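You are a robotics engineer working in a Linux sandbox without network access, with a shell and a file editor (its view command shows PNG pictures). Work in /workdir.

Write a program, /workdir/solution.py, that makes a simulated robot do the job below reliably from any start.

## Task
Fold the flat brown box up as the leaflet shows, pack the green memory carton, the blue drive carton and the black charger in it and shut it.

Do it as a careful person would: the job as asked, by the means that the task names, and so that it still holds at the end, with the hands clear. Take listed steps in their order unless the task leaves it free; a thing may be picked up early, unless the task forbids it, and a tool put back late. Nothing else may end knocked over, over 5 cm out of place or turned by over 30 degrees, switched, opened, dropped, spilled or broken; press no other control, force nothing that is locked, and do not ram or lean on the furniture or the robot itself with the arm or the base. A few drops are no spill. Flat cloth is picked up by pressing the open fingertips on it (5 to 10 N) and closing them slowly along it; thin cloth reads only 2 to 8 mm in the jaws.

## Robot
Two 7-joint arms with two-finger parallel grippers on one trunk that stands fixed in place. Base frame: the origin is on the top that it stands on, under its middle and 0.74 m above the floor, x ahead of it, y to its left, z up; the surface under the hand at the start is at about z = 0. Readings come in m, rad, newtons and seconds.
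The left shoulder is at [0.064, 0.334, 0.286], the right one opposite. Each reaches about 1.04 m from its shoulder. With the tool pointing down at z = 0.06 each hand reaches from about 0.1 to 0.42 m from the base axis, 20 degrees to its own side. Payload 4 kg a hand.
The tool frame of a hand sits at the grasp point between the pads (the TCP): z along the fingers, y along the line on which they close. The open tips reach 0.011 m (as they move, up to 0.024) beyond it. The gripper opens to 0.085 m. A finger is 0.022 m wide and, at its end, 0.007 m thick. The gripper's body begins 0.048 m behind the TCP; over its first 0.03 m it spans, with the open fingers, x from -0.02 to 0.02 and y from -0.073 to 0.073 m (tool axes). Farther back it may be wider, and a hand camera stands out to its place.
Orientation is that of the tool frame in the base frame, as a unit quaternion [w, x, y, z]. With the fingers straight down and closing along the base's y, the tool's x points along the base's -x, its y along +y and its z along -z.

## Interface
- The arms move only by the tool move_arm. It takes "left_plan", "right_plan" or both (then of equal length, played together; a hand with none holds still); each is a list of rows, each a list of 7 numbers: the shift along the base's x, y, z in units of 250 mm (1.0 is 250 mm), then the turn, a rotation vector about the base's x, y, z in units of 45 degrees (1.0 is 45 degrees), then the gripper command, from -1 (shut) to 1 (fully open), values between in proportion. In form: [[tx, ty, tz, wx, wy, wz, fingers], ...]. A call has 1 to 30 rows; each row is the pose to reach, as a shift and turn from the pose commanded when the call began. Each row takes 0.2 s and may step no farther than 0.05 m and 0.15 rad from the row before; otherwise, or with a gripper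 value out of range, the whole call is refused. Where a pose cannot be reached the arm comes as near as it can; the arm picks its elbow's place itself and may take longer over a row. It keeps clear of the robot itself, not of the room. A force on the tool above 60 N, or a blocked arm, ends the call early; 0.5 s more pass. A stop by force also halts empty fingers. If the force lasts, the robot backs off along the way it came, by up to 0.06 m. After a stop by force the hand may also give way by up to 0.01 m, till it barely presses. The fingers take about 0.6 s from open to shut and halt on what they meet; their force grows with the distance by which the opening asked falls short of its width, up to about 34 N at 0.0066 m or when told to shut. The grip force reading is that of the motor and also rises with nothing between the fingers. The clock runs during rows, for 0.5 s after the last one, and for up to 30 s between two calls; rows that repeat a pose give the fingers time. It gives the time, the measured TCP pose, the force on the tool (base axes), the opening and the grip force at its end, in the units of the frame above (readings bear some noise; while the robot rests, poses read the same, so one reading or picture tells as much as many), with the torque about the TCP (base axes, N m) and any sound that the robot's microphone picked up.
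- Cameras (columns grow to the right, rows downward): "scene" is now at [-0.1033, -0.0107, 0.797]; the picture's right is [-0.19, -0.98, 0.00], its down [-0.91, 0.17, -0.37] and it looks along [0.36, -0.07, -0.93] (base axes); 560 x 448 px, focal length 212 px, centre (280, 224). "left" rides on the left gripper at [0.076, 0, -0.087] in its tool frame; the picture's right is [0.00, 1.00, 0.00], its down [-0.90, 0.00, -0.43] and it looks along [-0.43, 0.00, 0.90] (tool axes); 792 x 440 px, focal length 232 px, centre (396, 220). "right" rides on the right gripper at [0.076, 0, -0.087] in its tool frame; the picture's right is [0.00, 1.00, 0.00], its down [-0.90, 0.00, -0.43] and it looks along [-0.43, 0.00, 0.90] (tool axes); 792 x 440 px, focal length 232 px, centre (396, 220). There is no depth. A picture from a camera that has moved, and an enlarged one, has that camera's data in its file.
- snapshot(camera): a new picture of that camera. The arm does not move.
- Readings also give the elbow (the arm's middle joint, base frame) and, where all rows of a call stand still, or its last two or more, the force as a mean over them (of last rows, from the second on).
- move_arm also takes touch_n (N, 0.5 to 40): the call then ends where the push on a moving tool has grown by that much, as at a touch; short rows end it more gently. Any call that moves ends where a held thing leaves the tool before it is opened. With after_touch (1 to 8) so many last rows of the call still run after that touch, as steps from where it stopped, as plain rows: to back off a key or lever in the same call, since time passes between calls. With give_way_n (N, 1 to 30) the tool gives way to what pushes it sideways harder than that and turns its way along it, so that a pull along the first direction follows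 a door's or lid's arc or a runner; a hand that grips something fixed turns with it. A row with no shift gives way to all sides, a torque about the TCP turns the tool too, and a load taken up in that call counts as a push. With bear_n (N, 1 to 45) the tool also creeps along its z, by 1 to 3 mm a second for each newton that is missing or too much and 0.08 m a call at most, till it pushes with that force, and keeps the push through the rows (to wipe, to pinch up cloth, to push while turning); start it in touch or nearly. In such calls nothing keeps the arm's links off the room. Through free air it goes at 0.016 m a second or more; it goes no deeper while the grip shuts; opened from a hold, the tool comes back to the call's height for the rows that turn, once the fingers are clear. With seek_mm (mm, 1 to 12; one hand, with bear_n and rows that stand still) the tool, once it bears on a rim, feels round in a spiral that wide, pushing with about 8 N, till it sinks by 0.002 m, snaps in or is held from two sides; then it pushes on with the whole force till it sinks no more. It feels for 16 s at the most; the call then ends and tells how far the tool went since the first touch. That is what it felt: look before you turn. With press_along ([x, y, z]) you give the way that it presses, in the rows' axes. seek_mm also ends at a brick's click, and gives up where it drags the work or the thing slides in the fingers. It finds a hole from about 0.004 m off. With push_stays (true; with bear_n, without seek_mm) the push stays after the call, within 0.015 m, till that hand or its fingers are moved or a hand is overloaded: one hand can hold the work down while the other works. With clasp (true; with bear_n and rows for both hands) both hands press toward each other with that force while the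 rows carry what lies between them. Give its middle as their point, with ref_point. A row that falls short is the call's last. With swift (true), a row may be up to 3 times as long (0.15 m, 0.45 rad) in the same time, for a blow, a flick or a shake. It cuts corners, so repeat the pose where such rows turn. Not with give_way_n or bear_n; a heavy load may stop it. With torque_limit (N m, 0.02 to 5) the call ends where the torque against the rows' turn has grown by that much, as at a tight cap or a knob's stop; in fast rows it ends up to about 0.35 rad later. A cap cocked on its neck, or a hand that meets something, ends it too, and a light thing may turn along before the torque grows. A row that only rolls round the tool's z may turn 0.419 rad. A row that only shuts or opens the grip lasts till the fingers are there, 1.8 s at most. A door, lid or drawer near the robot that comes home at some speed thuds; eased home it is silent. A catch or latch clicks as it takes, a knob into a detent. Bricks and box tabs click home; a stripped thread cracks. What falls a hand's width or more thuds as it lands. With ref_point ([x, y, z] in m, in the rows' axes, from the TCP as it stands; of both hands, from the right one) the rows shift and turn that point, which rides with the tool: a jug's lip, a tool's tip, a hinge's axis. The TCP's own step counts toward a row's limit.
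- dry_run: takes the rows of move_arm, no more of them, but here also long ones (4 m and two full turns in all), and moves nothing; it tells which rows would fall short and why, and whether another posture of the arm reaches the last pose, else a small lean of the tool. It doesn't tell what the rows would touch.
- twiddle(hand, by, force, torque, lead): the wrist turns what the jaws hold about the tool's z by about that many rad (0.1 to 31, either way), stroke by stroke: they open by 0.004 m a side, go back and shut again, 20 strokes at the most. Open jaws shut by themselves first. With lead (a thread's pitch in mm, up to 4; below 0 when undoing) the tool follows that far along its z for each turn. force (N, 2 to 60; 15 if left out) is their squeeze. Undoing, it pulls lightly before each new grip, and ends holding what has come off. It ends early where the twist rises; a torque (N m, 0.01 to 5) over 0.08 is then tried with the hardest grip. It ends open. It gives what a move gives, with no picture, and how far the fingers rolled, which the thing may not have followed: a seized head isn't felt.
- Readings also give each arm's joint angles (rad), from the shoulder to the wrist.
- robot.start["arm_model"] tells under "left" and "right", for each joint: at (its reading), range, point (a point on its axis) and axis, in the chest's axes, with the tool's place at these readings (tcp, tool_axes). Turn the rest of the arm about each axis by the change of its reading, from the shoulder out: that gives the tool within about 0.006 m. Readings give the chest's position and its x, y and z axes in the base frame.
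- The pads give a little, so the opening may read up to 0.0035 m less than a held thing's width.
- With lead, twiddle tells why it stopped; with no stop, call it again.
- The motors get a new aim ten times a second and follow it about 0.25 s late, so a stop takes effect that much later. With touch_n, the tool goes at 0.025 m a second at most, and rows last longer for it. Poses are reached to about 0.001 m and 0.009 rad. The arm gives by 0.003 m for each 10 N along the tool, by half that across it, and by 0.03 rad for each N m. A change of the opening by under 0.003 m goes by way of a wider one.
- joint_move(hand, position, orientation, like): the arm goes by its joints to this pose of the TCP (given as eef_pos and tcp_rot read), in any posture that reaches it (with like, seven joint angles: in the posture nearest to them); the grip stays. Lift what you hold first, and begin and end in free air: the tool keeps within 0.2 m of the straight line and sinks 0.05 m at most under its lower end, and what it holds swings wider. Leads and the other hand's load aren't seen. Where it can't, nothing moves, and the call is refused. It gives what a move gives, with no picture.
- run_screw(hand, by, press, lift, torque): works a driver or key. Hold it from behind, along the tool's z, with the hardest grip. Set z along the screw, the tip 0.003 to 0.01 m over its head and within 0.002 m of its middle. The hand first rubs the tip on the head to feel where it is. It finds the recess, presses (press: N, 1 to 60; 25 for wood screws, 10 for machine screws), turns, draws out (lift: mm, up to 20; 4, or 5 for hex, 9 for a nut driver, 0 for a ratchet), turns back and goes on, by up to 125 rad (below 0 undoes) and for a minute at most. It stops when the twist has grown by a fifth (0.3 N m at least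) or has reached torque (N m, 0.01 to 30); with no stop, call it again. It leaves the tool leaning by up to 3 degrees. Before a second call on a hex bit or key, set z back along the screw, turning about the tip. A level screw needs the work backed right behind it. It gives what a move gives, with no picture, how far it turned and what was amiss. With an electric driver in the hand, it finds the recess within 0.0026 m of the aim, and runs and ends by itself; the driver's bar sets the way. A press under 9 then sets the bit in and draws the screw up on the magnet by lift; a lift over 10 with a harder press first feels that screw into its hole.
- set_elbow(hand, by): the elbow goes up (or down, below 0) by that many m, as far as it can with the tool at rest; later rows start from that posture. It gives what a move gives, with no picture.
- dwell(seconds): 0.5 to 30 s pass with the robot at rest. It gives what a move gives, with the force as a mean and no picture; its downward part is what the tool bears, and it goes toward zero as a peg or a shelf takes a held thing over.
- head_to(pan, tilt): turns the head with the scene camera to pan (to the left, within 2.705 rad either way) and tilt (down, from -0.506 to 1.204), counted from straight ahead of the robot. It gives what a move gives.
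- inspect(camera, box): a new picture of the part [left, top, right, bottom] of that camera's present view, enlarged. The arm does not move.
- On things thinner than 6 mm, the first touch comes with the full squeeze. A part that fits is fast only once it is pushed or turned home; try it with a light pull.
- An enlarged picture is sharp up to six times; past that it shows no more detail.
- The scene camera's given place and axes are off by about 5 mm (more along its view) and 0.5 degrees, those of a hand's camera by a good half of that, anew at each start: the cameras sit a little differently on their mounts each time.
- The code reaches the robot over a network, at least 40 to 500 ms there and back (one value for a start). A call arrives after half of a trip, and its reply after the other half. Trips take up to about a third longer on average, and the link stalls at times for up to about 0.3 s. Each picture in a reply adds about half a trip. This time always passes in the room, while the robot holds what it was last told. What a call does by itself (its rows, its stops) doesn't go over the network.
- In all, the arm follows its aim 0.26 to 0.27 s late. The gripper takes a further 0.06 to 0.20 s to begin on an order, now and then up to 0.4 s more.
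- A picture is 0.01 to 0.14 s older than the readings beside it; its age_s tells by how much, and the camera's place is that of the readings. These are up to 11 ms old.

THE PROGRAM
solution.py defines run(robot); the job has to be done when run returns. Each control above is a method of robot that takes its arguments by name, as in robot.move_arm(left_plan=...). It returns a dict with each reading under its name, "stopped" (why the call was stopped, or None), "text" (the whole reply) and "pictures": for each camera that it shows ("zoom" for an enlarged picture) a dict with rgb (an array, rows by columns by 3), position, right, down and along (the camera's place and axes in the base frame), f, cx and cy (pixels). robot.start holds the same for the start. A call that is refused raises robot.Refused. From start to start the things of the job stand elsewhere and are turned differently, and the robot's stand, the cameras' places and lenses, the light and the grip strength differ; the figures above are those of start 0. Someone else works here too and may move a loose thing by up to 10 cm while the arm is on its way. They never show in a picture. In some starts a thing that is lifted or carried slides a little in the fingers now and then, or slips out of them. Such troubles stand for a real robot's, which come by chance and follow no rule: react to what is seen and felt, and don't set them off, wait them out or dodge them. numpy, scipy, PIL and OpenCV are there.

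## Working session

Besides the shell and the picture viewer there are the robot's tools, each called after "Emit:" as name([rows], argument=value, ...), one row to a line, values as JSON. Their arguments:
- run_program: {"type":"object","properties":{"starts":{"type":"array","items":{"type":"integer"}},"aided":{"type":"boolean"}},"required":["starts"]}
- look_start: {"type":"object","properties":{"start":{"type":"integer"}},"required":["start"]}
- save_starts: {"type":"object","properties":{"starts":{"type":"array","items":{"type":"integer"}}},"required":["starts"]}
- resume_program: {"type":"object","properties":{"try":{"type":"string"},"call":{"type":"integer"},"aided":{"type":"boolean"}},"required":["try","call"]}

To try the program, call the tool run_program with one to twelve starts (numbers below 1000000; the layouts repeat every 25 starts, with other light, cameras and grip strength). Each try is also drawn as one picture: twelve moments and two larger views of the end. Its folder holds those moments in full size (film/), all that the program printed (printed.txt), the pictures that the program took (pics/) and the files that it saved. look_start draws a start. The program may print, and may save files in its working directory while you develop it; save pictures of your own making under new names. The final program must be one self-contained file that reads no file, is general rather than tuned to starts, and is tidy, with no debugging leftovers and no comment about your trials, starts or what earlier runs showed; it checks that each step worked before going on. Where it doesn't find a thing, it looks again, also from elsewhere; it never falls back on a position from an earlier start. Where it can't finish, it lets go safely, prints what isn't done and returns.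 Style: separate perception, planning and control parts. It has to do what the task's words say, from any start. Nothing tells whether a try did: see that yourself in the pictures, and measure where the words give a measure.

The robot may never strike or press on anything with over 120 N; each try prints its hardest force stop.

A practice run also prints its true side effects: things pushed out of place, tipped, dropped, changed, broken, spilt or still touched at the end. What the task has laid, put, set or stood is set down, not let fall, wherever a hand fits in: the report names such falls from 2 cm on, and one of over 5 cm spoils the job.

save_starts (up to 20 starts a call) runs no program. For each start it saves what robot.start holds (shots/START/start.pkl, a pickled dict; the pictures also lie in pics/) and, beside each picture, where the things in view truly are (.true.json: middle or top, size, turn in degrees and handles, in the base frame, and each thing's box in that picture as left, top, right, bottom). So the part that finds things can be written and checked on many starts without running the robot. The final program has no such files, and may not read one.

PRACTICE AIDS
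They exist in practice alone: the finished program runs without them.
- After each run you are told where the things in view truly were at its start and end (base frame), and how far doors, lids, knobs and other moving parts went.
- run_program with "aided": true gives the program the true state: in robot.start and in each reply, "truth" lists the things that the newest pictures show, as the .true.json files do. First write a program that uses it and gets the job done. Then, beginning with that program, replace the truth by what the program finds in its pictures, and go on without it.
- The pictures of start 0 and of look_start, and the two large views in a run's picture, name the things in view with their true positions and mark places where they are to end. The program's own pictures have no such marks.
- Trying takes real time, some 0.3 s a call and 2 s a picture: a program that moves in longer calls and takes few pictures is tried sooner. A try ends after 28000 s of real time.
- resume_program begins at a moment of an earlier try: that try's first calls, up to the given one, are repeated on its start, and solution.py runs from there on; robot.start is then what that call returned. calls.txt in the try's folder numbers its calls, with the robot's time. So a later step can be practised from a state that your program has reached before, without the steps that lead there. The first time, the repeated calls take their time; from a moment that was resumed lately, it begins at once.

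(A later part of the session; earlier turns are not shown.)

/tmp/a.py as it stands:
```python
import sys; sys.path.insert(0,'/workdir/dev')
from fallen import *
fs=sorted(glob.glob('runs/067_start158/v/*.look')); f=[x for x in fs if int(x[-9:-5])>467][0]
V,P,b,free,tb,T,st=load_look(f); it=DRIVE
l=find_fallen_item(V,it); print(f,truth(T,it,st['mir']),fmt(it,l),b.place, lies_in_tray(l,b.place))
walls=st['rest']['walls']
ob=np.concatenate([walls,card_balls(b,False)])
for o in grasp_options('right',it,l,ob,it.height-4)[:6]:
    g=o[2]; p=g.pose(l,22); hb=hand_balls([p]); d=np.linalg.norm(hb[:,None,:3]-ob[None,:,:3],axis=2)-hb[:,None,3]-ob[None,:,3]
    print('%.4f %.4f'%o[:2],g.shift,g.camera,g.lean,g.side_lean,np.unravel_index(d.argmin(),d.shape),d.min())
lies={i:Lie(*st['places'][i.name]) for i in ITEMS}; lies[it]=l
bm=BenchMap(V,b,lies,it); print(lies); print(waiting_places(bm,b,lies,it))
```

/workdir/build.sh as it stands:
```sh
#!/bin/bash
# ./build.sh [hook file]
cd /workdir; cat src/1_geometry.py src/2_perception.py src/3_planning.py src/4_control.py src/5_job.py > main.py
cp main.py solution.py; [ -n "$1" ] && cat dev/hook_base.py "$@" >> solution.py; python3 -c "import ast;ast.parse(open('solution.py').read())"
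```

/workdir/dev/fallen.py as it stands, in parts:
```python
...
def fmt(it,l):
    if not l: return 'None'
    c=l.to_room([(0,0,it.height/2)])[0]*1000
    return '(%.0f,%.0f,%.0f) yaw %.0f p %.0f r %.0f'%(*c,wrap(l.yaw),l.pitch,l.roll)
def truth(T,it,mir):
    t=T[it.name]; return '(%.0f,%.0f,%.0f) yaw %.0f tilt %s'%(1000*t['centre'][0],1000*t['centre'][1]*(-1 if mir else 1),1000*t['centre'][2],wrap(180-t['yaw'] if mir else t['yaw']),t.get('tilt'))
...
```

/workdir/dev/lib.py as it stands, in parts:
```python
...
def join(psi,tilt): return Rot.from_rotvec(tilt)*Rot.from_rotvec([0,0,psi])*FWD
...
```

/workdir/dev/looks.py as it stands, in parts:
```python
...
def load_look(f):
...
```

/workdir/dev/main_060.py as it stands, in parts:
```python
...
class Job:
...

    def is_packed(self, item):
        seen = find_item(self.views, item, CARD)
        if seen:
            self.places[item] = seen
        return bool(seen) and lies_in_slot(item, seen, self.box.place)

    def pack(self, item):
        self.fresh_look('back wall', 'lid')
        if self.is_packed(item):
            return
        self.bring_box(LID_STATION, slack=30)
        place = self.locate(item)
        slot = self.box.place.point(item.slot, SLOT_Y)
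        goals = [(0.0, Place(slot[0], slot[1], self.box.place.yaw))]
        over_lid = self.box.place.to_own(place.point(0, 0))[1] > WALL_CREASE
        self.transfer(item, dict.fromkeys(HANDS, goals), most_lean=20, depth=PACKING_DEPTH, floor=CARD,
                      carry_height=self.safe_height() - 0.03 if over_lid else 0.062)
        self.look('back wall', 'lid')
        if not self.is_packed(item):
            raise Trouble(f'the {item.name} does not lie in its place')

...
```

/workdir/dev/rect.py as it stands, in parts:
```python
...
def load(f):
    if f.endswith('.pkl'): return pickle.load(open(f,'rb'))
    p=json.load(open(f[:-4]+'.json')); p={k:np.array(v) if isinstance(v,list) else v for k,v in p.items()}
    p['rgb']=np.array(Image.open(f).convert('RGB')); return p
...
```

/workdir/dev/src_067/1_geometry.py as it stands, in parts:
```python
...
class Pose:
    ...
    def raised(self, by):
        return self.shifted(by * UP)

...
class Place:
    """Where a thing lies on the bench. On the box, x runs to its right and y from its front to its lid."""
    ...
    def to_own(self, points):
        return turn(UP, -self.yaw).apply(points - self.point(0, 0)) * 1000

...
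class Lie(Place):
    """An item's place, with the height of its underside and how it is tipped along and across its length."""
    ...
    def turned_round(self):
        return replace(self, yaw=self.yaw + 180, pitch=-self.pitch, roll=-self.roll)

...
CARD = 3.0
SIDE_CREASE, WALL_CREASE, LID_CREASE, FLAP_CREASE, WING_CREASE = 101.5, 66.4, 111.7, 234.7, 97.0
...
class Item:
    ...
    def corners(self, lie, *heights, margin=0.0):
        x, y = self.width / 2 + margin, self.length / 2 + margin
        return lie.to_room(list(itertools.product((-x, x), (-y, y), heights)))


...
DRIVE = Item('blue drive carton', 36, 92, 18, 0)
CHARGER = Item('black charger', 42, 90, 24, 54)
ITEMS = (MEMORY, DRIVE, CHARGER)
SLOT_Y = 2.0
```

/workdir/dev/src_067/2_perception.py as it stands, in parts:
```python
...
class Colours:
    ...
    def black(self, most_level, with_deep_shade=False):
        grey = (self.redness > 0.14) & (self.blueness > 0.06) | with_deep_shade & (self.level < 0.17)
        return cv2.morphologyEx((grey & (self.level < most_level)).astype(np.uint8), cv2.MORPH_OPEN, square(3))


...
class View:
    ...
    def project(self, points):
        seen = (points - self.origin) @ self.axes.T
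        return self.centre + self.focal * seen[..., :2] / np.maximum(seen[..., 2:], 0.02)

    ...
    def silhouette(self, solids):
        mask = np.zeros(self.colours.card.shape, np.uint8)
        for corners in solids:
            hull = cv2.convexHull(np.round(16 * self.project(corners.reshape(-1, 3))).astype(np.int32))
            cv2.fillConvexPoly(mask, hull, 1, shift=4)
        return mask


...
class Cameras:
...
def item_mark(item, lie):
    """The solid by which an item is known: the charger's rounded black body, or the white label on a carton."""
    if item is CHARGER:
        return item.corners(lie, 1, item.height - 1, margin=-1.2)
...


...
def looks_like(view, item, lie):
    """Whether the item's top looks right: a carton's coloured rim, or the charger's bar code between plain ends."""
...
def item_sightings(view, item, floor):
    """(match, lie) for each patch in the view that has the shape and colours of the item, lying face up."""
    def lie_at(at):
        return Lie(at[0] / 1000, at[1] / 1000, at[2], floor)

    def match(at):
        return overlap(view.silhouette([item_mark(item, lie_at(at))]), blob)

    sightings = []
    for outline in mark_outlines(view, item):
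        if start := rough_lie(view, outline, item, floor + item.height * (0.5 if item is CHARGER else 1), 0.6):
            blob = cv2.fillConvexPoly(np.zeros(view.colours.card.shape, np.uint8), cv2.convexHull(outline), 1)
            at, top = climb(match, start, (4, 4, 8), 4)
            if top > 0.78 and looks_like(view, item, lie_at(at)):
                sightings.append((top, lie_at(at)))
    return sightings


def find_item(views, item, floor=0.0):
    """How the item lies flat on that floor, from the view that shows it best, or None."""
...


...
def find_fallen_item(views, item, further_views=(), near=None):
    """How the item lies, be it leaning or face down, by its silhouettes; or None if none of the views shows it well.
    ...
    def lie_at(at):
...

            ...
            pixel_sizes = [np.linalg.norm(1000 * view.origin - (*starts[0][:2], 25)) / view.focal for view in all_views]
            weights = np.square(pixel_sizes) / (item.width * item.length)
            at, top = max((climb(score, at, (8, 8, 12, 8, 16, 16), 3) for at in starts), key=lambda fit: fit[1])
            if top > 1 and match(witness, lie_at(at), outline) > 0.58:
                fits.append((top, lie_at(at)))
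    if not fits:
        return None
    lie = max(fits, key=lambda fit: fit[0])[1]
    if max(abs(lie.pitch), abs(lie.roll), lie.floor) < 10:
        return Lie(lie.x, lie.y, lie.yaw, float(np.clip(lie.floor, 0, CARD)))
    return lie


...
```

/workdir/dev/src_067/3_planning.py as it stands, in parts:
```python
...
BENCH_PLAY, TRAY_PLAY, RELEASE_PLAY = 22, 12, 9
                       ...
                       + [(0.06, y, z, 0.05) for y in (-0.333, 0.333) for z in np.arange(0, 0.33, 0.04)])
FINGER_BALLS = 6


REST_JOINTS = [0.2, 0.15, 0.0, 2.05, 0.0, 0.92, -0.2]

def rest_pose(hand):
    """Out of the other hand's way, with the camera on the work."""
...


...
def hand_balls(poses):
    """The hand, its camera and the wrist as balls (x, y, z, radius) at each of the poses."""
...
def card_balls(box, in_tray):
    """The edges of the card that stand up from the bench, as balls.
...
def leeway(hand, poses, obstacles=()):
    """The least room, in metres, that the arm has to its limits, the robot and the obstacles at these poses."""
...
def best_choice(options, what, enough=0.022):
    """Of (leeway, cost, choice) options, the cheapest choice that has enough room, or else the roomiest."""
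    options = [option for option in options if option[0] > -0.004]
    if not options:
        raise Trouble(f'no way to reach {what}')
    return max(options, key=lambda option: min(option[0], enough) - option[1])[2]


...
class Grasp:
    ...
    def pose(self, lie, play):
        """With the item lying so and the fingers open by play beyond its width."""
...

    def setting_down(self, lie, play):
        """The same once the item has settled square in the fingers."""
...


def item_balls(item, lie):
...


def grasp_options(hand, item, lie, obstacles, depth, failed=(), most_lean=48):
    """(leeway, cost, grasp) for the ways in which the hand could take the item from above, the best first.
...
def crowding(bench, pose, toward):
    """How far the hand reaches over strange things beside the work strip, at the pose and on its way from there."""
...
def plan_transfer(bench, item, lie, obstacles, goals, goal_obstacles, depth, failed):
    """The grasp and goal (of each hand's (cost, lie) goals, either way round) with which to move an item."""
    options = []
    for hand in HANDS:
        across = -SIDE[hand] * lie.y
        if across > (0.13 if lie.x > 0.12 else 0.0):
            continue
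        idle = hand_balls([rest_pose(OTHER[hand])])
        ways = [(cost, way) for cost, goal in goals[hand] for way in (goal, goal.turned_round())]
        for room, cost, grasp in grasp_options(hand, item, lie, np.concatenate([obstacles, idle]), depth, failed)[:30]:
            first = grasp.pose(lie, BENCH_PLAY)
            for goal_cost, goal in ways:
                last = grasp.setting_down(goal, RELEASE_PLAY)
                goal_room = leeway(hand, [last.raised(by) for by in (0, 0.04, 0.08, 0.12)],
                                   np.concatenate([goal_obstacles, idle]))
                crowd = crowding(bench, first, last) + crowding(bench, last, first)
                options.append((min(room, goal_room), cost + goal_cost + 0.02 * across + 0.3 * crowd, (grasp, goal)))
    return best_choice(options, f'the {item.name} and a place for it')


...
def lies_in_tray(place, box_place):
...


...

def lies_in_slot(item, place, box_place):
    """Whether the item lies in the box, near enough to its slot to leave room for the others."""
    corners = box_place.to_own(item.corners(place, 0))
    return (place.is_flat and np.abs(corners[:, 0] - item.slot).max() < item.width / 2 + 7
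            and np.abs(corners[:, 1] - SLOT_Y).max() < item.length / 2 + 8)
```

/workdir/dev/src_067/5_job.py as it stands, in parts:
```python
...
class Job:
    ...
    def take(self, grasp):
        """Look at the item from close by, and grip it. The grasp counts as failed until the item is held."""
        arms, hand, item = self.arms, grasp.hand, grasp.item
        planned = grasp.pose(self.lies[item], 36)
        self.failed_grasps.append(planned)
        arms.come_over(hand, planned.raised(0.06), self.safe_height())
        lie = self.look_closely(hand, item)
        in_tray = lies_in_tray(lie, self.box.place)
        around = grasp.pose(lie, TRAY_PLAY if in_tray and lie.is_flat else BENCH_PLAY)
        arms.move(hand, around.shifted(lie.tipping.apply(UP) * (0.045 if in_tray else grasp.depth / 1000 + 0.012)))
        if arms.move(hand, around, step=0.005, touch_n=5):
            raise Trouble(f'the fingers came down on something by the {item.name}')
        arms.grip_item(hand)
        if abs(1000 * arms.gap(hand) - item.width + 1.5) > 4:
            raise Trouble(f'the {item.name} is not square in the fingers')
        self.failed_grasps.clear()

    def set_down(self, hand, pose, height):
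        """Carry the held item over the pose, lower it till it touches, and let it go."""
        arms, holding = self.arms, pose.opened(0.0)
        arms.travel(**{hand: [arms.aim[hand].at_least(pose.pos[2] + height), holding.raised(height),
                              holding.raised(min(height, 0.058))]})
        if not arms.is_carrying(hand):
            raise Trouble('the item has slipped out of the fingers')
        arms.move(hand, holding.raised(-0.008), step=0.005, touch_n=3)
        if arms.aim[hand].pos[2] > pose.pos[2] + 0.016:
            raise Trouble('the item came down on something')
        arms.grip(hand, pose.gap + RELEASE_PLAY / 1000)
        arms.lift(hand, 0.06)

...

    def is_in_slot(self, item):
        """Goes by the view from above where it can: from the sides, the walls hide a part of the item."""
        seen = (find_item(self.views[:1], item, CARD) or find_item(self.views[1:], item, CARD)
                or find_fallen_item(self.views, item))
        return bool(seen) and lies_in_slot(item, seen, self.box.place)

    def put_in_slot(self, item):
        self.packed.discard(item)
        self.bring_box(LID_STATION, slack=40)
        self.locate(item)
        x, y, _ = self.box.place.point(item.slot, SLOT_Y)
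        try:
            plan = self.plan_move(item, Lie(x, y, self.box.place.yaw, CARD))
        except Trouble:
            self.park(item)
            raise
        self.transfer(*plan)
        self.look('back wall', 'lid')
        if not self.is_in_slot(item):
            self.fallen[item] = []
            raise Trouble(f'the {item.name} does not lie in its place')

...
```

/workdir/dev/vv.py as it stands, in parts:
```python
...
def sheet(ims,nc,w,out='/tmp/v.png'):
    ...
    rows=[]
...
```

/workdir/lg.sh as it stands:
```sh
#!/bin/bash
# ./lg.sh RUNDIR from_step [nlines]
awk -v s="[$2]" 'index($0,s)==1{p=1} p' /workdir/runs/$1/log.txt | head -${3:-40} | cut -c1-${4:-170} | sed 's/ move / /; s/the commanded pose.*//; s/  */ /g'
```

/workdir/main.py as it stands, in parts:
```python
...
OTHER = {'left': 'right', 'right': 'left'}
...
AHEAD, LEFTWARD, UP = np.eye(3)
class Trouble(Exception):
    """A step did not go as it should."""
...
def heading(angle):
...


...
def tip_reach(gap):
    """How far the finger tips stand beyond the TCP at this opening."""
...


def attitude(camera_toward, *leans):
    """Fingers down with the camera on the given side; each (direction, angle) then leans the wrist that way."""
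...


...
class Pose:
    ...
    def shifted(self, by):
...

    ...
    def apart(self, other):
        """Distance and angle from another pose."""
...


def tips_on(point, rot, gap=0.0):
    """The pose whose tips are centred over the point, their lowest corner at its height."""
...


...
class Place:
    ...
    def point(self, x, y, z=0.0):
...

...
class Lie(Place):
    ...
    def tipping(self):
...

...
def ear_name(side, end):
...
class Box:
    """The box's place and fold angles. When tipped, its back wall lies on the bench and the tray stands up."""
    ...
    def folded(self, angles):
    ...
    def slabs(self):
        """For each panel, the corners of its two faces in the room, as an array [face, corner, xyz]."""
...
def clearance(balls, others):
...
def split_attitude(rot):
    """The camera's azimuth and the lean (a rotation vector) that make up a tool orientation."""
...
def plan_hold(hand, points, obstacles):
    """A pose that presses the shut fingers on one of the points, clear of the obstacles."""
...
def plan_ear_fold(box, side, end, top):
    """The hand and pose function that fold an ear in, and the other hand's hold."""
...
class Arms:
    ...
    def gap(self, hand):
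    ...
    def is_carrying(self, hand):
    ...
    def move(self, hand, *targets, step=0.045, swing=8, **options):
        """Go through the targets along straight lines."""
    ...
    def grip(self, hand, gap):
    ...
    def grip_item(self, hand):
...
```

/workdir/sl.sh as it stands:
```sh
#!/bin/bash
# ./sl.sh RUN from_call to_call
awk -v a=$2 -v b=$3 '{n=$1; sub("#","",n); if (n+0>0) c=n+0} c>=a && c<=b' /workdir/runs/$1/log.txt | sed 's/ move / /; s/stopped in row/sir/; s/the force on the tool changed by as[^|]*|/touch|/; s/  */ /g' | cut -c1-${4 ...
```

```bash
cd /workdir; cat >> /tmp/a.py <<'E'
print('----')
idle=hand_balls([rest_pose('left')]); gob=np.concatenate([walls,card_balls(b,True),idle])
others=[item_balls(o,a) for o,a in lies.items() if o is not it]
for o in grasp_options('right',it,l,np.concatenate([ob,idle,*others]),it.height-4)[:30]:
    g=o[2]; goal=Lie(.32,-.375,-90)
    print('%.4f %.4f'%o[:2],g.shift,g.camera,g.lean,g.side_lean,['%.3f'%leeway('right',[g.setting_down(w,9).raised(by) for by in (0,.04,.08,.12)],gob) for w in (goal,goal.turned_round())])
E
python3 /tmp/a.py | sed -n '/----/,$p'; ./sl.sh 067_start158 467 480; cat runs/067_start158/printed.txt
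```

```text
----
0.0178 0.0113 24 -1 40 0 ['-0.078', '-0.191']
0.0183 0.0119 24 -1 44 0 ['-0.101', '-0.199']
0.0172 0.0113 24 -1 36 0 ['-0.054', '-0.184']
0.0166 0.0113 24 -1 32 0 ['-0.030', '-0.170']
0.0170 0.0127 24 -1 48 0 ['-0.123', '-0.197']
0.0178 0.0153 24 1 40 0 ['-0.078', '-0.191']
0.0172 0.0149 24 1 36 0 ['-0.054', '-0.184']
0.0166 0.0145 24 1 32 0 ['-0.039', '-0.170']
0.0183 0.0163 24 1 44 0 ['-0.101', '-0.199']
0.0187 0.0175 24 1 48 0 ['-0.123', '-0.197']
0.0035 0.0041 0 -1 40 0 ['-0.055', '-0.178']
0.0032 0.0041 0 -1 36 0 ['-0.032', '-0.166']
0.0183 0.0193 24 -1 40 8 ['-0.078', '-0.191']
0.0037 0.0047 0 -1 44 0 ['-0.078', '-0.191']
0.0181 0.0193 24 -1 36 8 ['-0.054', '-0.184']
0.0107 0.0121 0 -1 40 8 ['-0.055', '-0.178']
0.0184 0.0199 24 -1 44 8 ['-0.101', '-0.199']
0.0178 0.0193 24 -1 32 8 ['-0.030', '-0.170']
0.0104 0.0121 0 -1 36 8 ['-0.032', '-0.166']
0.0038 0.0055 0 -1 48 0 ['-0.101', '-0.197']
0.0109 0.0127 0 -1 44 8 ['-0.078', '-0.191']
0.0175 0.0193 24 -1 28 8 ['-0.008', '-0.152']
0.0102 0.0121 0 -1 32 8 ['-0.008', '-0.150']
0.0091 0.0113 -24 -1 40 0 ['-0.033', '-0.160']
0.0185 0.0207 24 -1 48 8 ['-0.123', '-0.197']
0.0098 0.0121 0 -1 28 8 ['-0.008', '-0.131']
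0.0110 0.0135 0 -1 48 8 ['-0.101', '-0.197']
0.0090 0.0119 -24 -1 44 0 ['-0.056', '-0.176']
0.0088 0.0127 -24 -1 48 0 ['-0.078', '-0.186']
0.0032 0.0077 0 1 36 0 ['-0.032', '-0.166']
468 let_go:1667 l[273,192,93] F[0,0,-1] g64.0 | [0.252, 0.115] -179.0 
469 let_go:1668 l[273,192,144] F[-1,0,-1] g64.0 | [0.252, 0.115] -179.0 
470 let_go:1673 l[361,271,210] F[0,-1,0] g0.0 | [0.252, 0.115] -179.0 
 #473 look (251,-115,-1.0) err -1.3,0.3,-0.0 bw 38/41 l 3/-0
474 slide_box:1839 l[257,176,117] F[0,1,0] g40.2 | [0.252, 0.115] -179.0 
477 slide_box:1841 l[256,178,80] F[0,0,0] g40.2 sir 10 (left hand): touch| [0.252, 0.114] -179.0 
478 let_go:1667 l[256,178,79] F[0,1,-1] g56.0 | [0.252, 0.114] -179.0 
479 let_go:1668 l[271,178,128] F[0,0,0] g56.0 | [0.252, 0.114] -179.0 
480 let_go:1673 l[357,268,209] F[1,0,-1] g0.2 | [0.252, 0.114] -179.0 
clear the bench: the black charger is not square in the fingers
DROP green [-19. -73.  94.] -> [-16. -94.  35.] 1.0 42 #423
pack the green memory carton: forced
DROP blue  [ 23. -78.  94.] -> [ 22. -85.  42.] 17.0 46 #467
pack the blue drive carton: forced
pack the blue drive carton: the fingers came down on the wall
pack the blue drive carton: the fingers came down on the wall
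pack the blue drive carton: the fingers came down on the wall
pack the blue drive carton: the fingers came down on the wall
pack the blue drive carton: the fingers came down on the wall
FAILED at 17
```

```bash
cd /workdir; python3 - <<'E'
p='src/2_perception.py'; s=open(p).read()
s=s.replace("    if max(abs(lie.pitch), abs(lie.roll), lie.floor) < 10:\n","    if max(abs(lie.pitch), abs(lie.roll)) < 20 and lie.floor < 17:\n")
s=s.replace('''            if top > 0.78 and looks_like(view, item, lie_at(at)):
                sightings.append((top, lie_at(at)))''','''            if top > 0.78 and looks_like(view, item, lie_at(at)):
                fullness = cv2.contourArea(outline) / cv2.contourArea(cv2.convexHull(outline))
                sightings.append((top * fullness, lie_at(at)))''')
open(p,'w').write(s)

p='src/3_planning.py'; s=open(p).read()
old=s[s.index("def lies_in_slot"):]
new='''def lies_packed(item, lie, box_place):
    """Whether the item lies flat in the tray and leaves room for the flap, the wings and the items that follow it."""
    x, y, _ = box_place.to_own(item.corners(lie, 0)).T
    edge = SIDE_CREASE - 8 if item is ITEMS[-1] else item.slot + item.width / 2 + 7
    return lie.is_flat and 8 - SIDE_CREASE < x.min() and x.max() < edge and np.abs(y - SLOT_Y).max() < 55
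'''
s=s.replace(old,new)
old=s[s.index("        for room, cost, grasp in grasp_options(hand, item, lie, np.concatenate([obstacles, idle])"):s.index("    return best_choice(options, f'the {item.name} and a place")]
new='''        grasps = grasp_options(hand, item, lie, np.concatenate([obstacles, idle]), depth, failed)
        for rank, (room, cost, grasp) in enumerate(option for option in grasps if option[0] > LEAST_ROOM):
            if rank >= 30 and len(options) >= 10:
                break
            first = grasp.pose(lie, BENCH_PLAY)
            for goal_cost, goal in ways:
                last = grasp.setting_down(goal, RELEASE_PLAY)
                goal_room = leeway(hand, [last.raised(by) for by in (0, 0.04, 0.08, 0.12)],
                                   np.concatenate([goal_obstacles, idle]))
                if goal_room > LEAST_ROOM:
                    detour = 0.02 * across + 0.3 * (crowding(bench, first, last) + crowding(bench, last, first))
                    options.append((min(room, goal_room), cost + goal_cost + detour, (grasp, goal)))
'''
s=s.replace(old,new)
s=s.replace("if option[0] > -0.004]","if option[0] > LEAST_ROOM]")
s=s.replace('''FINGER_BALLS = 6


REST_JOINTS''','''FINGER_BALLS = 6
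LEAST_ROOM = -0.004
REST_JOINTS''')
open(p,'w').write(s)
E
./build.sh; cat > dev/packstat.py <<'E'
import sys; sys.path.insert(0,'/workdir/dev')
from fallen import *
from multiprocessing import Pool
def one(r):
    out=[]
    for f in sorted(glob.glob(r+'/v/*.look'))[::-1]:
        st,free,T=pickle.load(open(f,'rb'))
        if 'lid' not in free or T['lid']['now']>20 or CHARGER.name not in T: continue
        V,P,b,free,tb,T,st=load_look(f); s=-1 if st['mir'] else 1
        t=T[CHARGER.name]
        if not lies_in_tray(Place(t['centre'][0],s*t['centre'][1],0),b.place): break
        o=r[5:]+' '+f[-9:-5]
        for it in ITEMS:
            t=T[it.name]; o+=' | '+it.name[:3]
            for v in V if it is CHARGER else V[:1]:
                l=find_item([v],it,CARD)
                o+=' -' if not l else ' (%.0f,%.0f,%.0f)%s'%(1000*(l.x-t['centre'][0]),1000*(l.y-s*t['centre'][1]),(l.yaw-s*t['yaw']+90)%180-90,'' if lies_packed(it,l,b.place) else '!')
        out=[o]
    return out
if __name__=='__main__':
    with Pool(2) as p:
        for o in p.imap(one,sorted(x for a in sys.argv[1:] for x in glob.glob('runs/%s*'%a))):
            for l in o: print(l)
E
time timeout 500 python3 dev/packstat.py 063 065 066 067
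```

```text
065_start101 0412 | gre (-0,-0,-0) | blu (0,1,-0) | bla (3,-1,-1) (-15,-8,11)! (-7,-0,-2)
065_start114 0400 | gre (0,1,-0) | blu (-1,2,-1) | bla (3,-1,-0) (-11,-3,13) (-3,1,-3)
065_start117 0456 | gre (0,1,-1) | blu (0,2,-2) | bla (3,-1,-1) (-8,-2,12) (-2,-0,-0)
065_start121 0475 | gre (-1,0,-0) | blu (-1,2,-1) | bla (5,-2,-0) - -
065_start123 0401 | gre (-1,0,-1) | blu (-0,1,0) | bla (6,-2,0) (-12,-3,14) (-6,-0,0)
065_start124 0511 | gre (0,1,-2) | blu (-0,1,1) | bla (2,-0,2) (-8,-3,7) (-5,0,-2)
066_start103 0503 | gre (-1,1,1) | blu (-1,1,0) | bla (6,-1,1) (-9,-3,8) (-3,1,2)
066_start105 0413 | gre (0,2,-1) | blu (2,2,1) | bla (-8,-0,-0) - (-2,2,-0)
066_start116 0396 | gre (0,0,-0) | blu (-0,-0,-1) | bla (1,-2,1) (-8,-6,6) -
066_start120 0403 | gre (1,2,1) | blu (2,2,1)! | bla - - (-7,7,1)!
066_start121 0465 | gre (-1,1,-1) | blu (-1,-1,0) | bla (3,-1,4) (-10,-2,14) -
067_start125 0472 | gre (1,-0,0) | blu (-0,1,-3) | bla (2,1,1) (-4,3,2) (-1,3,0)
067_start126 0453 | gre (-1,-1,1) | blu (0,-0,0) | bla (2,-2,0) (-11,-3,10) -
067_start130 0521 | gre (-0,1,1) | blu (-0,2,1) | bla (1,1,1) - (-3,4,0)
067_start132 0480 | gre (-2,1,-1) | blu (-2,2,-2) | bla (2,1,0) (-5,1,3) (-3,0,-0)
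067_start136 0436 | gre (1,1,-0) | blu (1,1,-0) | bla (2,1,1) (-11,-1,11) (-3,3,0)
067_start139 0465 | gre (-1,1,-0) | blu (-1,1,-0) | bla (5,-1,-0) (-9,-1,16) -
067_start141 0421 | gre (-2,0,-0) | blu (0,2,-0) | bla (4,-2,7) (-11,-1,13) -
067_start145 0415 | gre (-0,1,-0) | blu (1,1,-0) | bla (2,-1,-0) (-13,-3,13) (-8,0,-1)
067_start149 0454 | gre (-0,2,0) | blu (-1,2,0) | bla (3,1,3) - (-4,1,-1)
067_start168 0480 | gre (1,2,1) | blu (1,2,-0) | bla (1,0,2) - (-5,8,2)!
real	0m11.207s
user	0m20.484s
sys	0m0.543s
```

```bash
cd /workdir; cat > /tmp/a.py <<'E'
import sys; sys.path.insert(0,'/workdir/dev')
from fallen import *
ims=[]; it=CHARGER
for f in ('066_start120/v/0403','066_start105/v/0413','065_start123/v/0401','067_start141/v/0421'):
    V,P,b,free,tb,T,st=load_look('runs/%s.look'%f); s=-1 if st['mir'] else 1
    v,p=V[0],P[0]; c=np.array(T[it.name]['centre'])*(1,s,1)
    for i in (CHARGER,DRIVE):
        t=T[i.name]; l=Lie(t['centre'][0],s*t['centre'][1],s*t['yaw'],3)
        m=v.silhouette([i.corners(l,i.height,margin=-1)])>0
        if i is DRIVE: m&=~(v.silhouette([item_mark(i,l)])>0)
        print(f,i.name[:3],[np.round(np.percentile(a[m],[5,50,95]),2).tolist() for a in (v.colours.level.astype(float),v.colours.redness.astype(float),v.colours.blueness.astype(float))])
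    print('  fallen',fmt(it,find_fallen_item(V,it)),truth(T,it,st['mir']))
    u,w=v.project(c).astype(int); R=60
    for mask in (None,v.colours.black(0.6),v.colours.black(0.6,True)):
        im=np.ascontiguousarray((255*(p['rgb']/255)**.6).astype('u1'))
        if mask is not None: im[mask>0]=(255,0,255)
        ims.append(np.ascontiguousarray(im[max(w-R,0):w+R,max(u-R,0):u+R]))
vv.sheet(ims,6,240)
E
python3 /tmp/a.py
```

```text
066_start120/v/0403 bla [[0.21, 0.26, 1.16], [0.33, 0.36, 0.47], [0.12, 0.25, 0.29]]
066_start120/v/0403 blu [[0.29, 0.7, 1.18], [-0.16, 0.09, 0.31], [0.35, 0.53, 0.63]]
  fallen (267,-66,15) yaw 58 p 0 r 0 (268,-64,20) yaw -120 tilt 7
066_start105/v/0413 bla [[0.19, 0.29, 1.06], [0.31, 0.36, 0.53], [0.07, 0.28, 0.34]]
066_start105/v/0413 blu [[0.46, 0.71, 1.26], [-0.01, 0.21, 0.41], [0.29, 0.53, 0.64]]
  fallen (303,-117,15) yaw -0 p 0 r 0 (307,-118,15) yaw 0 tilt 0
065_start123/v/0401 bla [[0.19, 0.46, 1.36], [0.33, 0.35, 0.52], [0.07, 0.25, 0.28]]
065_start123/v/0401 blu [[0.47, 0.84, 1.48], [0.08, 0.14, 0.28], [0.35, 0.52, 0.61]]
  fallen (304,-112,15) yaw 0 p 0 r 0 (306,-113,15) yaw 0 tilt 0
067_start141/v/0421 bla [[0.2, 0.47, 1.32], [0.33, 0.35, 0.47], [0.1, 0.26, 0.28]]
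067_start141/v/0421 blu [[0.33, 0.75, 1.19], [-0.08, 0.14, 0.27], [0.37, 0.52, 0.66]]
  fallen (303,-116,15) yaw -1 p 0 r 0 (304,-118,15) yaw -180 tilt 0
```

View /tmp/v.png

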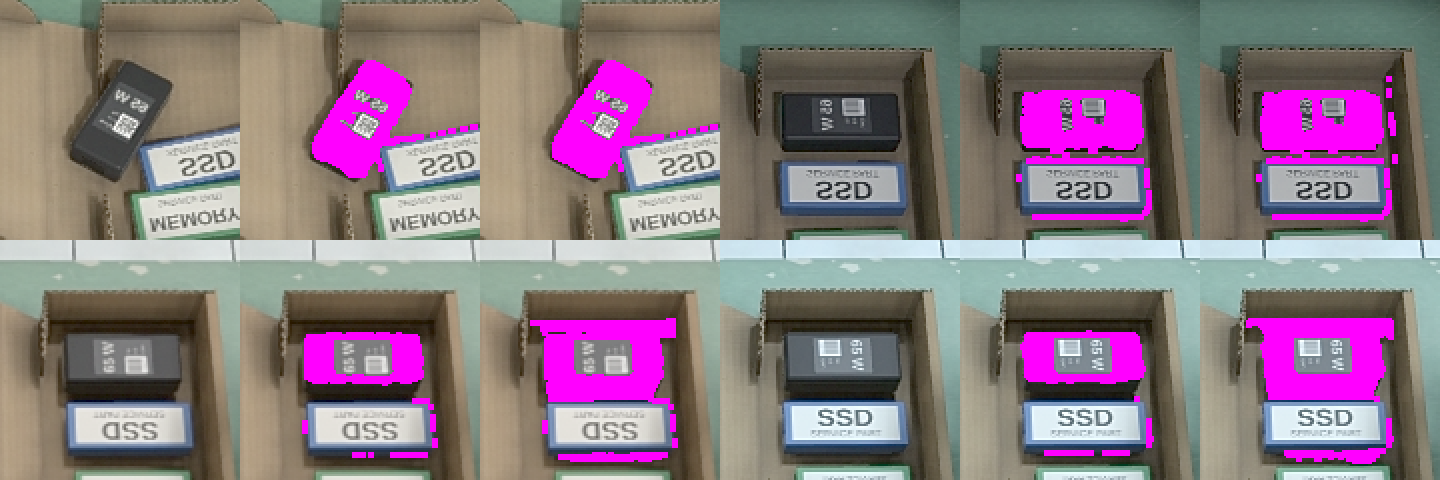

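```bash
cd /workdir; python3 - <<'E'
p='src/5_job.py'; s=open(p).read()
old=s[s.index("    def is_in_slot"):s.index("    def put_in_slot")]
new='''    def is_packed(self, item):
        """Any sighting will do, as the walls hide or shade a part of the item in some views."""
        def sightings():
            yield from (find_item([view], item, CARD) for view in self.views)
            yield find_fallen_item(self.views, item, near=self.lies.get(item))

        return any(lie and lies_packed(item, lie, self.box.place) for lie in sightings())

'''
s=s.replace(old,new).replace("self.is_in_slot(","self.is_packed(")
old=s[s.index("        arms.move(hand, around.shifted(lie.tipping"):s.index("    def set_down")]
new='''        above = around.shifted(lie.tipping.apply(UP) * (0.045 if in_tray else grasp.depth / 1000 + 0.012))
        arms.move(hand, above)
        arms.move(hand, around, step=0.005, touch_n=5)
        if arms.aim[hand].apart(around)[0] < 0.005:
            arms.grip_item(hand)
        if not arms.is_carrying(hand) or abs(1000 * arms.gap(hand) - item.width + 1.5) > 4:
            arms.grip(hand, around.gap)
            arms.move(hand, above)
            raise Trouble(f'the fingers did not get a square grip on the {item.name}')
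        self.failed_grasps.clear()

'''
s=s.replace(old,new)
open(p,'w').write(s)
E
./build.sh; cat > /tmp/a.py <<'E'
import sys; sys.path.insert(0,'/workdir')
from main import *
import main,time
def plan2(box, side, end, top, card):
    def sweep(at): return [at(-35, 75), at(-35), at(40), at(90), at(top), at(60, 70)]
    hand,at,hold=plan_ear_fold(box,side,end,top)
    points = [box.place.point(-side * x, -end * y, CARD) for x, y in ((55, 20), (40, 20), (55, 0), (40, 0))]
    hb=hand_balls(sweep(at)); cb=card_balls(box,False)
    if card: hold=plan_hold(OTHER[hand], points, np.concatenate([hb,cb-(0,0,0,card-1e-6)]))
    b=hand_balls([hold,hold.raised(.03),hold.raised(.07)]); cam,lean=split_attitude(hold.rot)
    tip=box.place.to_own(hold.pos+hold.along*tip_reach(0))
    return 'tip %3.0f,%3.0f cam %4.0f lean %3.0f,%3.0f hand %2.0f card %3.0f'%(*tip[:2],cam,*np.degrees(lean[:2]),1000*clearance(b,hb),1000*clearance(b,cb))
for pl in (Place(.237,.005,89.2),Place(.237,0,90),Place(.228,0,90),Place(.245,-.008,93)):
    box=Box(pl,{'left side':79,'right side':79})
    for side in (1,-1):
        for end in (-1,1):
            print(side,end,plan2(box,side,end,150,0),'|',plan2(box,side,end,150,0.012)); box=box.folded({ear_name(side,end):86})
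    print()
E
time python3 /tmp/a.py
```

```text
1 -1 tip -55, 20 cam    0 lean  10, -0 hand 25 card   4 | tip -55, 20 cam   90 lean  10, -0 hand 22 card  24
1 1 tip -55,-20 cam  -88 lean  20, 10 hand 21 card  15 | tip -55,-20 cam  -88 lean  20, 10 hand 21 card  15
-1 -1 tip  55, 20 cam    0 lean -10, -0 hand 25 card   5 | tip  55, 20 cam   89 lean -10, 10 hand 34 card  15
-1 1 tip  55,-20 cam   86 lean -19, 20 hand 30 card -10 | tip  55,  0 cam   88 lean -20, 10 hand 15 card   2

1 -1 tip -55, 20 cam    0 lean  10, -0 hand 25 card   5 | tip -55, 20 cam  -90 lean  10,  0 hand 46 card  24
1 1 tip -55,-20 cam  -86 lean  19, 20 hand 30 card  14 | tip -55,-20 cam  -86 lean  19, 20 hand 30 card  14
-1 -1 tip  55, 20 cam    0 lean -10, -0 hand 25 card   5 | tip  55, 20 cam   89 lean -10, 10 hand 34 card  15
-1 1 tip  55,-20 cam   86 lean -19, 20 hand 30 card -10 | tip  55,-20 cam   90 lean -20, -0 hand 15 card   7

1 -1 tip -55, 20 cam    0 lean  10, -0 hand 25 card   5 | tip -55, 20 cam   90 lean  10, -0 hand 21 card  24
1 1 tip -55,-20 cam  -86 lean  19, 20 hand 30 card  14 | tip -55,-20 cam  -86 lean  19, 20 hand 30 card  14
-1 -1 tip  55, 20 cam    0 lean -10, -0 hand 25 card   5 | tip  55, 20 cam   89 lean -10, 10 hand 34 card  15
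-1 1 tip  55,-20 cam   86 lean -19, 20 hand 30 card -10 | tip  55,  0 cam   88 lean -20, 10 hand 15 card   2

1 -1 tip -55, 20 cam    0 lean  10, -0 hand 24 card   5 | tip -55, 20 cam  -90 lean  10,  0 hand 45 card  23
1 1 tip -55,-20 cam  -86 lean  19, 20 hand 30 card  11 | tip -55,-20 cam  -86 lean  19, 20 hand 30 card  11
-1 -1 tip  55, 20 cam    0 lean -10, -0 hand 25 card   4 | tip  55, 20 cam   89 lean -10, 10 hand 35 card  15
-1 1 tip  55,-20 cam   88 lean -20, 10 hand 31 card  -3 | tip  55,-20 cam   90 lean -20, -0 hand 22 card   6

real	0m9.859s
user	0m9.981s
sys	0m0.060s
```

```bash
cd /workdir; sed -i 's/(55, 0), (40, 0))\]/(55, 0), (40, 0), (65,5))]/; s/150,0.012/150,0.018/' /tmp/a.py; python3 /tmp/a.py | grep -v "^$" | awk -F'|' '{a=$1; sub(/^[-0-9]+ [-0-9]+ /,"",a); b=$2; gsub(/ /,"",a); gsub(/ /,"",b); if (a!=b) print}'; grep -h -A2 "^\[8\]" runs/067*/log.txt runs/066*/log.txt | grep "hold" | grep -v stopped | cut -c1-110
```

```text
-1 1 tip  55,-20 cam   86 lean -19, 20 hand 30 card -10 | tip  65, -5 cam   88 lean -20, 10 hand 25 card   2
-1 1 tip  55,-20 cam   86 lean -19, 20 hand 30 card -10 | tip  65, -5 cam   88 lean -20, 10 hand 25 card   2
-1 1 tip  55,-20 cam   86 lean -19, 20 hand 30 card -10 | tip  65, -5 cam   88 lean -20, 10 hand 25 card   2
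-1 1 tip  55,-20 cam   88 lean -20, 10 hand 31 card  -3 | tip  55,-20 cam   90 lean -20, -0 hand 22 card   6
194 move hold:1875 r[264,-69,41] F[0,0,1] g0.2   | [0.237, -0.004] 90.0 
174 move hold:1875 r[262,-69,42] F[0,0,0] g0.0   | [0.236, -0.006] 90.0 
194 move hold:1875 r[268,-66,41] F[1,0,2] g0.0   | [0.238, -0.014] 88.0 ls=86 lfe=84
195 move hold:1875 l[260,63,43] F[0,0,1] g0.1   | [0.237, 0.0] 90.0 
182 move hold:1875 r[262,-68,40] F[0,0,0] g0.0   | [0.237, -0.005] 90.0 
170 move hold:1875 l[262,66,43] F[1,0,1] g0.0   | [0.239, 0.0] 90.0 
178 move hold:1875 l[262,64,42] F[0,-1,-2] g0.0   | [0.239, 0.001] 90.0 
169 move hold:1875 r[261,-68,41] F[0,0,0] g0.0   | [0.236, -0.006] 90.0 
179 move hold:1875 l[264,64,42] F[-1,0,-1] g0.0   | [0.237, 0.0] 90.0 rfe=78 rs=76
177 move hold:1875 l[264,65,44] F[-1,0,0] g0.0   | [0.236, 0.0] 90.0 rfe=82
207 move hold:1875 r[263,-66,43] F[-1,0,0] g0.3   | [0.24, -0.004] 90.0 
187 move hold:1875 r[264,-68,43] F[0,-1,0] g0.0   | [0.239, -0.003] 91.0 
174 move hold:1814 r[264,-69,43] F[-1,0,0] g0.0   | [0.239, -0.006] 90.0 
174 move hold:1814 l[260,63,43] F[0,0,-1] g0.0   | [0.237, 0.0] 90.0 
168 move hold:1814 r[265,-69,41] F[0,0,0] g0.0   | [0.238, -0.003] 90.0 
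321 move hold:1814 l[266,63,43] F[0,0,-1] g0.0   | [0.237, -0.001] 90.0 rfe=83
155 move hold:1814 l[260,63,40] F[-1,0,0] g0.1   | [0.237, 0.0] 90.0 
156 move hold:1814 r[263,-67,41] F[0,0,0] g0.2   | [0.239, -0.002] 90.0 
159 move hold:1814 l[260,63,40] F[0,0,-1] g0.0   | [0.235, -0.001] 90.0 
251 move hold:1814 l[261,63,39] F[0,0,0] g0.1   | [0.237, 0.0] 90.0 
168 move hold:1814 r[263,-67,43] F[0,0,0] g0.0   | [0.239, -0.002] 90.0 
206 move hold:1814 r[261,-65,41] F[1,0,-1] g0.2   | [0.238, -0.004] 90.0 
```

```bash
cd /workdir; cat > /tmp/a.py <<'E'
import sys; sys.path.insert(0,'/workdir')
from main import *
box=Box(Place(.237,.003,90),{'left side':79,'right side':78,'right front ear':86,'right back ear':86,'left front ear':86})
side,end,top=-1,1,150
def sweep(at): return [at(-35, 75), at(-35), at(40), at(90), at(top), at(60, 70)]
hand,at,hold=plan_ear_fold(box,side,end,top); hb=hand_balls(sweep(at))
def rim(n):
    r=box.slabs()[n][1]; p=np.linspace(r,np.roll(r,1,0),9).reshape(-1,3); return np.column_stack([p,0*p[:,0]])
R={n:rim(n) for n in ('right side','right front ear','right back ear')}
o=[]
for x,y,cam,ah,asd in itertools.product((40,55,65),(-20,-10,0,10),(0,90,-90),(0,10,20,30),(-20,-10,0,10,20)):
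    p=tips_on(box.place.point(x,y,3),attitude(heading(cam),(AHEAD,ah),(LEFTWARD,asd))); b=hand_balls([p,p.raised(.03),p.raised(.07)])
    c=[1000*clearance(b,r) for r in R.values()]; h=1000*clearance(b,hb); l=1000*leeway(OTHER[hand],[p,p.raised(.07)])
    o.append((min(min(c)+14,h,l),x,y,cam,ah,asd,*np.round(c),round(h),round(l)))
for r in sorted(o,reverse=True)[:12]: print(*np.round(r))
E
python3 /tmp/a.py
```

```text
21.0 65.0 10.0 90.0 10.0 20.0 7.0 8.0 23.0 27.0 27.0
19.0 65.0 -20.0 0.0 20.0 0.0 8.0 5.0 75.0 20.0 56.0
18.0 65.0 -10.0 0.0 30.0 0.0 7.0 4.0 67.0 23.0 52.0
18.0 55.0 10.0 90.0 10.0 20.0 16.0 7.0 22.0 18.0 33.0
17.0 55.0 -20.0 0.0 20.0 10.0 3.0 5.0 76.0 20.0 49.0
17.0 65.0 0.0 0.0 30.0 0.0 7.0 6.0 57.0 17.0 52.0
17.0 65.0 0.0 90.0 10.0 20.0 8.0 3.0 29.0 30.0 35.0
15.0 55.0 0.0 90.0 10.0 20.0 16.0 1.0 28.0 21.0 41.0
15.0 65.0 -10.0 90.0 10.0 20.0 7.0 1.0 36.0 34.0 44.0
15.0 55.0 -10.0 0.0 30.0 0.0 9.0 6.0 68.0 15.0 52.0
15.0 65.0 -10.0 0.0 30.0 -10.0 16.0 7.0 67.0 15.0 45.0
14.0 55.0 0.0 0.0 30.0 10.0 0.0 5.0 58.0 16.0 45.0
```

```bash
cd /workdir; python3 - <<'E'
p='src/3_planning.py'; s=open(p).read()
s=s.replace('''for x, y in ((55, 20), (40, 20), (55, 0), (40, 0))]
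    return hand, at, plan_hold(OTHER[hand], points, hand_balls(sweep(at)))''','''for x, y in ((55, 20), (40, 20), (55, 0), (65, 20))]
    card = card_balls(box, in_tray=False) - (0, 0, 0, FINGER_BALL_SLACK)
    return hand, at, plan_hold(OTHER[hand], points, np.concatenate([hand_balls(sweep(at)), card]))''')
s=s.replace("FINGER_BALLS = 6\n","FINGER_BALLS, FINGER_BALL_SLACK = 6, 0.018\n")
open(p,'w').write(s)
E
./build.sh; cat > /tmp/a.py <<'E'
import sys; sys.path.insert(0,'/workdir')
from main import *
def plan2(box, side, end, top):
    def sweep(at): return [at(-35, 75), at(-35), at(40), at(90), at(top), at(60, 70)]
    hand,at,hold=plan_ear_fold(box,side,end,top)
    hb=hand_balls(sweep(at)); cb=card_balls(box,False)
    b=hand_balls([hold,hold.raised(.03),hold.raised(.07)]); cam,lean=split_attitude(hold.rot)
    tip=box.place.to_own(hold.pos+hold.along*tip_reach(0))
    return '%3.0f,%3.0f c%4.0f l%3.0f,%3.0f h%2.0f k%3.0f'%(*tip[:2],cam,*np.degrees(lean[:2]),1000*clearance(b,hb),1000*clearance(b,cb))
for pl,e in ((Place(.237,.005,89.2),86),(Place(.237,0,90),86),(Place(.237,0,90),95),(Place(.237,0,90),105),(Place(.228,0,90),86),(Place(.245,-.008,93),86)):
    box=Box(pl,{'left side':79,'right side':82}); o=[]
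    for side in (1,-1):
        for end in (-1,1):
            o.append(plan2(box,side,end,150)); box=box.folded({ear_name(side,end):e})
    print(' | '.join(o))
E
python3 /tmp/a.py; ./lg.sh 067_start168 11 22 150; ./lg.sh 067_start139 13 14 150
```

```text
-55, 20 c   0 l 10, -0 h24 k  4 | -55,-20 c -86 l 19, 20 h30 k 14 |  55, 20 c   0 l-10, -0 h25 k  4 |  55,-20 c  88 l-20, 10 h20 k -2
-55, 20 c   0 l 10, -0 h24 k  5 | -55,-20 c -86 l 19, 20 h30 k 14 |  55, 20 c   0 l-10, -0 h25 k  4 |  55,-20 c  88 l-20, 10 h21 k -2
-55, 20 c   0 l 10, -0 h24 k  5 | -55,-20 c -86 l 19, 20 h30 k 14 |  55, 20 c   0 l-10, -0 h25 k  4 |  55,-20 c  -4 l-19, 20 h18 k -3
-55, 20 c   0 l 10, -0 h24 k  5 | -55,-20 c -86 l 19, 20 h30 k 14 |  55, 20 c   0 l-10, -0 h25 k  4 |  55,-20 c  -4 l-19, 20 h18 k -4
-55, 20 c   0 l 10, -0 h24 k  5 | -55,-20 c -86 l 19, 20 h30 k 14 |  55, 20 c   0 l-10, -0 h25 k  4 |  55,-20 c  88 l-20, 10 h21 k -2
-55, 20 c   0 l 10, -0 h23 k  5 | -55,-20 c -86 l 19, 20 h30 k 11 |  55, 20 c   0 l-10, -0 h25 k  4 |  55,-20 c  90 l-20, -0 h22 k  6
[11] #289 t676 r663 fold up the back wall
290 slide_box:1839 l[250,105,115] F[0,1,0] g40.4 | [0.242, 0.042] 180.0 
293 slide_box:1841 l[251,104,56] F[-1,0,1] g40.4 | [0.242, 0.042] 180.0 
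294 slide_box:1843 l[251,104,56] F[0,0,0] g9.3 | [0.242, 0.041] 180.0 
295 slide_box:1844 l[258,183,55] F[0,0,0] g9.3 | [0.249, 0.119] 180.0 
296 slide_box:1845 l[257,182,55] F[0,0,-1] g39.7 | [0.249, 0.119] 180.0 
297 slide_box:1846 l[257,183,116] F[0,0,0] g39.7 | [0.249, 0.119] 180.0 
298 look:1581 l[362,270,211] F[0,0,0] g0.0 | [0.249, 0.119] 180.0 
 #301 look (250,-118,0.1) err 0.7,0.8,0.1
302 hold:1875 r[174,-94,40] F[0,0,0] g0.3 | [0.249, 0.119] 180.0 
303 hold:1875 r[174,-93,27] F[0,0,1] g0.3 stopped in row 6 (right hand): the force on the tool changed by as muc | [0.249, 0.119] 180.0 
304 hold:1875 r[174,-93,26] F[0,-2,16] g0.3 | [0.249, 0.119] 180.0 
307 pinch_tray:2074 l[352,182,74] F[0,1,-1] g40.3 | [0.249, 0.119] 180.0 
308 pinch_tray:2075 l[350,132,40] F[0,-1,1] g40.3 | [0.249, 0.119] 180.0 
309 pinch_tray:2076 l[350,132,40] F[1,1,1] g3.3 | [0.249, 0.119] 180.0 
310 fold_back_wall:2093 l[348,17,84] F[-6,6,4] g3.7 | [0.247, 0.058] 177.0 rbe=88
311 dwel fold_back_wall:2094 l[348,17,84] F[-4,6,5] g3.7 r[173,-97,26] F[0,-9,24] g0.3 | [0.248, 0.058] 177.0 
312 fold_back_wall:2095 l[346,82,91] F[-5,-4,-6] g3.2 | [0.245, 0.098] 178.0 l=14 bw=14 rbe=86
313 release_tray:2079 l[346,82,90] F[0,0,0] g39.8 | [0.246, 0.103] 178.0 l=-0 rlw=2 bw=26
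314 release_tray:2080 l[350,94,147] F[-1,0,0] g39.8 | [0.246, 0.103] 178.0 
315 fold_back_wall:2097 r[174,-94,78] F[0,1,-1] g0.3 | [0.246, 0.11] 178.0 
316 look:1581 l[364,272,213] F[0,0,0] g0.0 r[360,-269,211] F[1,0,-1] g0.3 | [0.246, 0.11] 178.0 
[13] #322 t621 r655 fold the left lid wing
323 hold:1875 r[308,60,41] F[0,0,0] g0.0 | [0.251, -0.1] 0.0 
324 hold:1875 r[308,62,29] F[0,1,2] g0.0 stopped in row 6 (right hand): the force on the tool changed by as muc | [0.251, -0.1] 0.0 
325 hold:1875 r[308,62,28] F[-2,-3,12] g0.0 | [0.251, -0.1] 0.0 
328 wedge:1881 l[97,77,25] F[1,0,0] g0.0 | [0.251, -0.1] 0.0 
329 wedge:1882 l[99,74,25] F[0,0,0] g0.0 | [0.251, -0.1] 0.0 
330 wedge:1885 l[108,74,27] F[-15,1,0] g0.0 | [0.253, -0.1] 0.0 
331 dwel wedge:1886 l[108,74,27] F[-14,1,1] g0.0 r[310,63,28] F[-2,-7,34] g0.0 | [0.253, -0.099] 0.0 
332 fold_panel:1906 l[170,74,42] F[-1,0,0] g0.0 | [0.254, -0.099] 0.0 llw=24
333 dwel fold_panel:1907 l[170,74,42] F[1,0,0] g0.0 r[311,64,28] F[-2,-5,33] g0.0 | [0.254, -0.099] 0.0 
334 fold_panel:1908 l[122,73,52] F[-1,1,-1] g0.0 | [0.254, -0.099] 0.0 
335 fold_panel:1909 l[124,74,113] F[0,0,0] g0.0 | [0.254, -0.099] 0.0 
336 fold_panel:1910 r[308,64,72] F[0,0,-1] g0.0 | [0.254, -0.099] 0.0 
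337 look:1581 l[360,269,209] F[-1,-1,0] g0.0 r[359,-270,210] F[0,-1,0] g0.0 | [0.254, -0.099] 0.0 
```

```bash
cd /workdir; sed -i 's/((55, 20), (40, 20), (55, 0), (65, 20))/((55, 20), (40, 20), (55, 0), (40, 0))/' src/3_planning.py; ./build.sh; (timeout 560 python3 dev/mc.py 0 1 2 > /tmp/mc1.txt 2>&1 &) ; awk 'length>120 {print FILENAME":"FNR": "length}' src/*.py; python3 - <<'E'
import ast,re
s=open('/workdir/main.py').read(); t=ast.parse(s)
names=set()
for n in ast.walk(t):
    if isinstance(n,(ast.FunctionDef,ast.ClassDef)): names.add(n.name)
for n in t.body:
    if isinstance(n,ast.Assign):
        for x in ast.walk(n.targets[0]):
            if isinstance(x,ast.Name): names.add(x.id)
print([n for n in names if len(re.findall(r'\b%s\b'%n,s))<2])
E
python3 -m pyflakes main.py 2>&1 | head
```

```text
src/2_perception.py:203: 122
src/2_perception.py:500: 124
src/3_planning.py:154: 121
src/3_planning.py:157: 121
src/3_planning.py:232: 121
src/3_planning.py:261: 121
src/3_planning.py:329: 121
src/4_control.py:43: 124
src/4_control.py:188: 122
src/5_job.py:328: 123
src/5_job.py:329: 125
src/5_job.py:657: 125
[]
python3.13: No module named pyflakes
```

```bash
cd /workdir; awk 'length>120 {print FILENAME":"FNR": "$0}' src/*.py
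```

```text
src/2_perception.py:203:         outside, inside = cv2.dilate(shape, far) > cv2.dilate(shape, near), cv2.erode(shape, near) > cv2.erode(shape, far)
src/2_perception.py:500:         spots = itertools.product(np.linspace(-half_width, half_width, 15), np.linspace(-half_length, half_length, 17), [0])
src/3_planning.py:154:         for bow, way in [(0.0, AHEAD), *itertools.product((0.03, 0.06, 0.09, 0.12, 0.16), (AHEAD, LEFTWARD, -LEFTWARD))]:
src/3_planning.py:157:                         Rotation.from_rotvec(lean + tilt * share) * attitude(heading(camera + roll * share)), target.gap)
src/3_planning.py:232:         along, normal = place.axis(-side * sin(angle), end * cos(angle)), place.axis(side * cos(angle), end * sin(angle))
src/3_planning.py:261:         return lambda place, off: Pusher(place.point(0, y), place.axis(side, 0), lean, camera).at(half_width + off, -0.2)
src/3_planning.py:329:     return pusher.at(out + radius * cos(slope) + CARD / 2 * sin(slope), up + radius * sin(slope) - CARD / 2 * cos(slope),
src/4_control.py:43:                                                   orientation=(np.array([1, -1, 1, -1]) * orientation).tolist(), like=like))
src/4_control.py:188:                 self.call('joint_move', hand=hand, position=pose.pos.tolist(), orientation=[w, x, y, z], like=REST_JOINTS)
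src/5_job.py:328:         for place, off, up, step in ((places[0], 10, 0.01, 0.045), (places[0], 10, 0, 0.004), (places[0], -2.5, 0, 0.004)):
src/5_job.py:329:             arms.play({hand: straight_path(arms.aim[hand], [edges[hand](place, off).raised(up)], step, 8) for hand in HANDS})
src/5_job.py:657:         arms.move('left', *(behind_lid(place, 90, angle, 62) for angle in np.linspace(max(upright, 50), 75, 11)), step=0.005)
```

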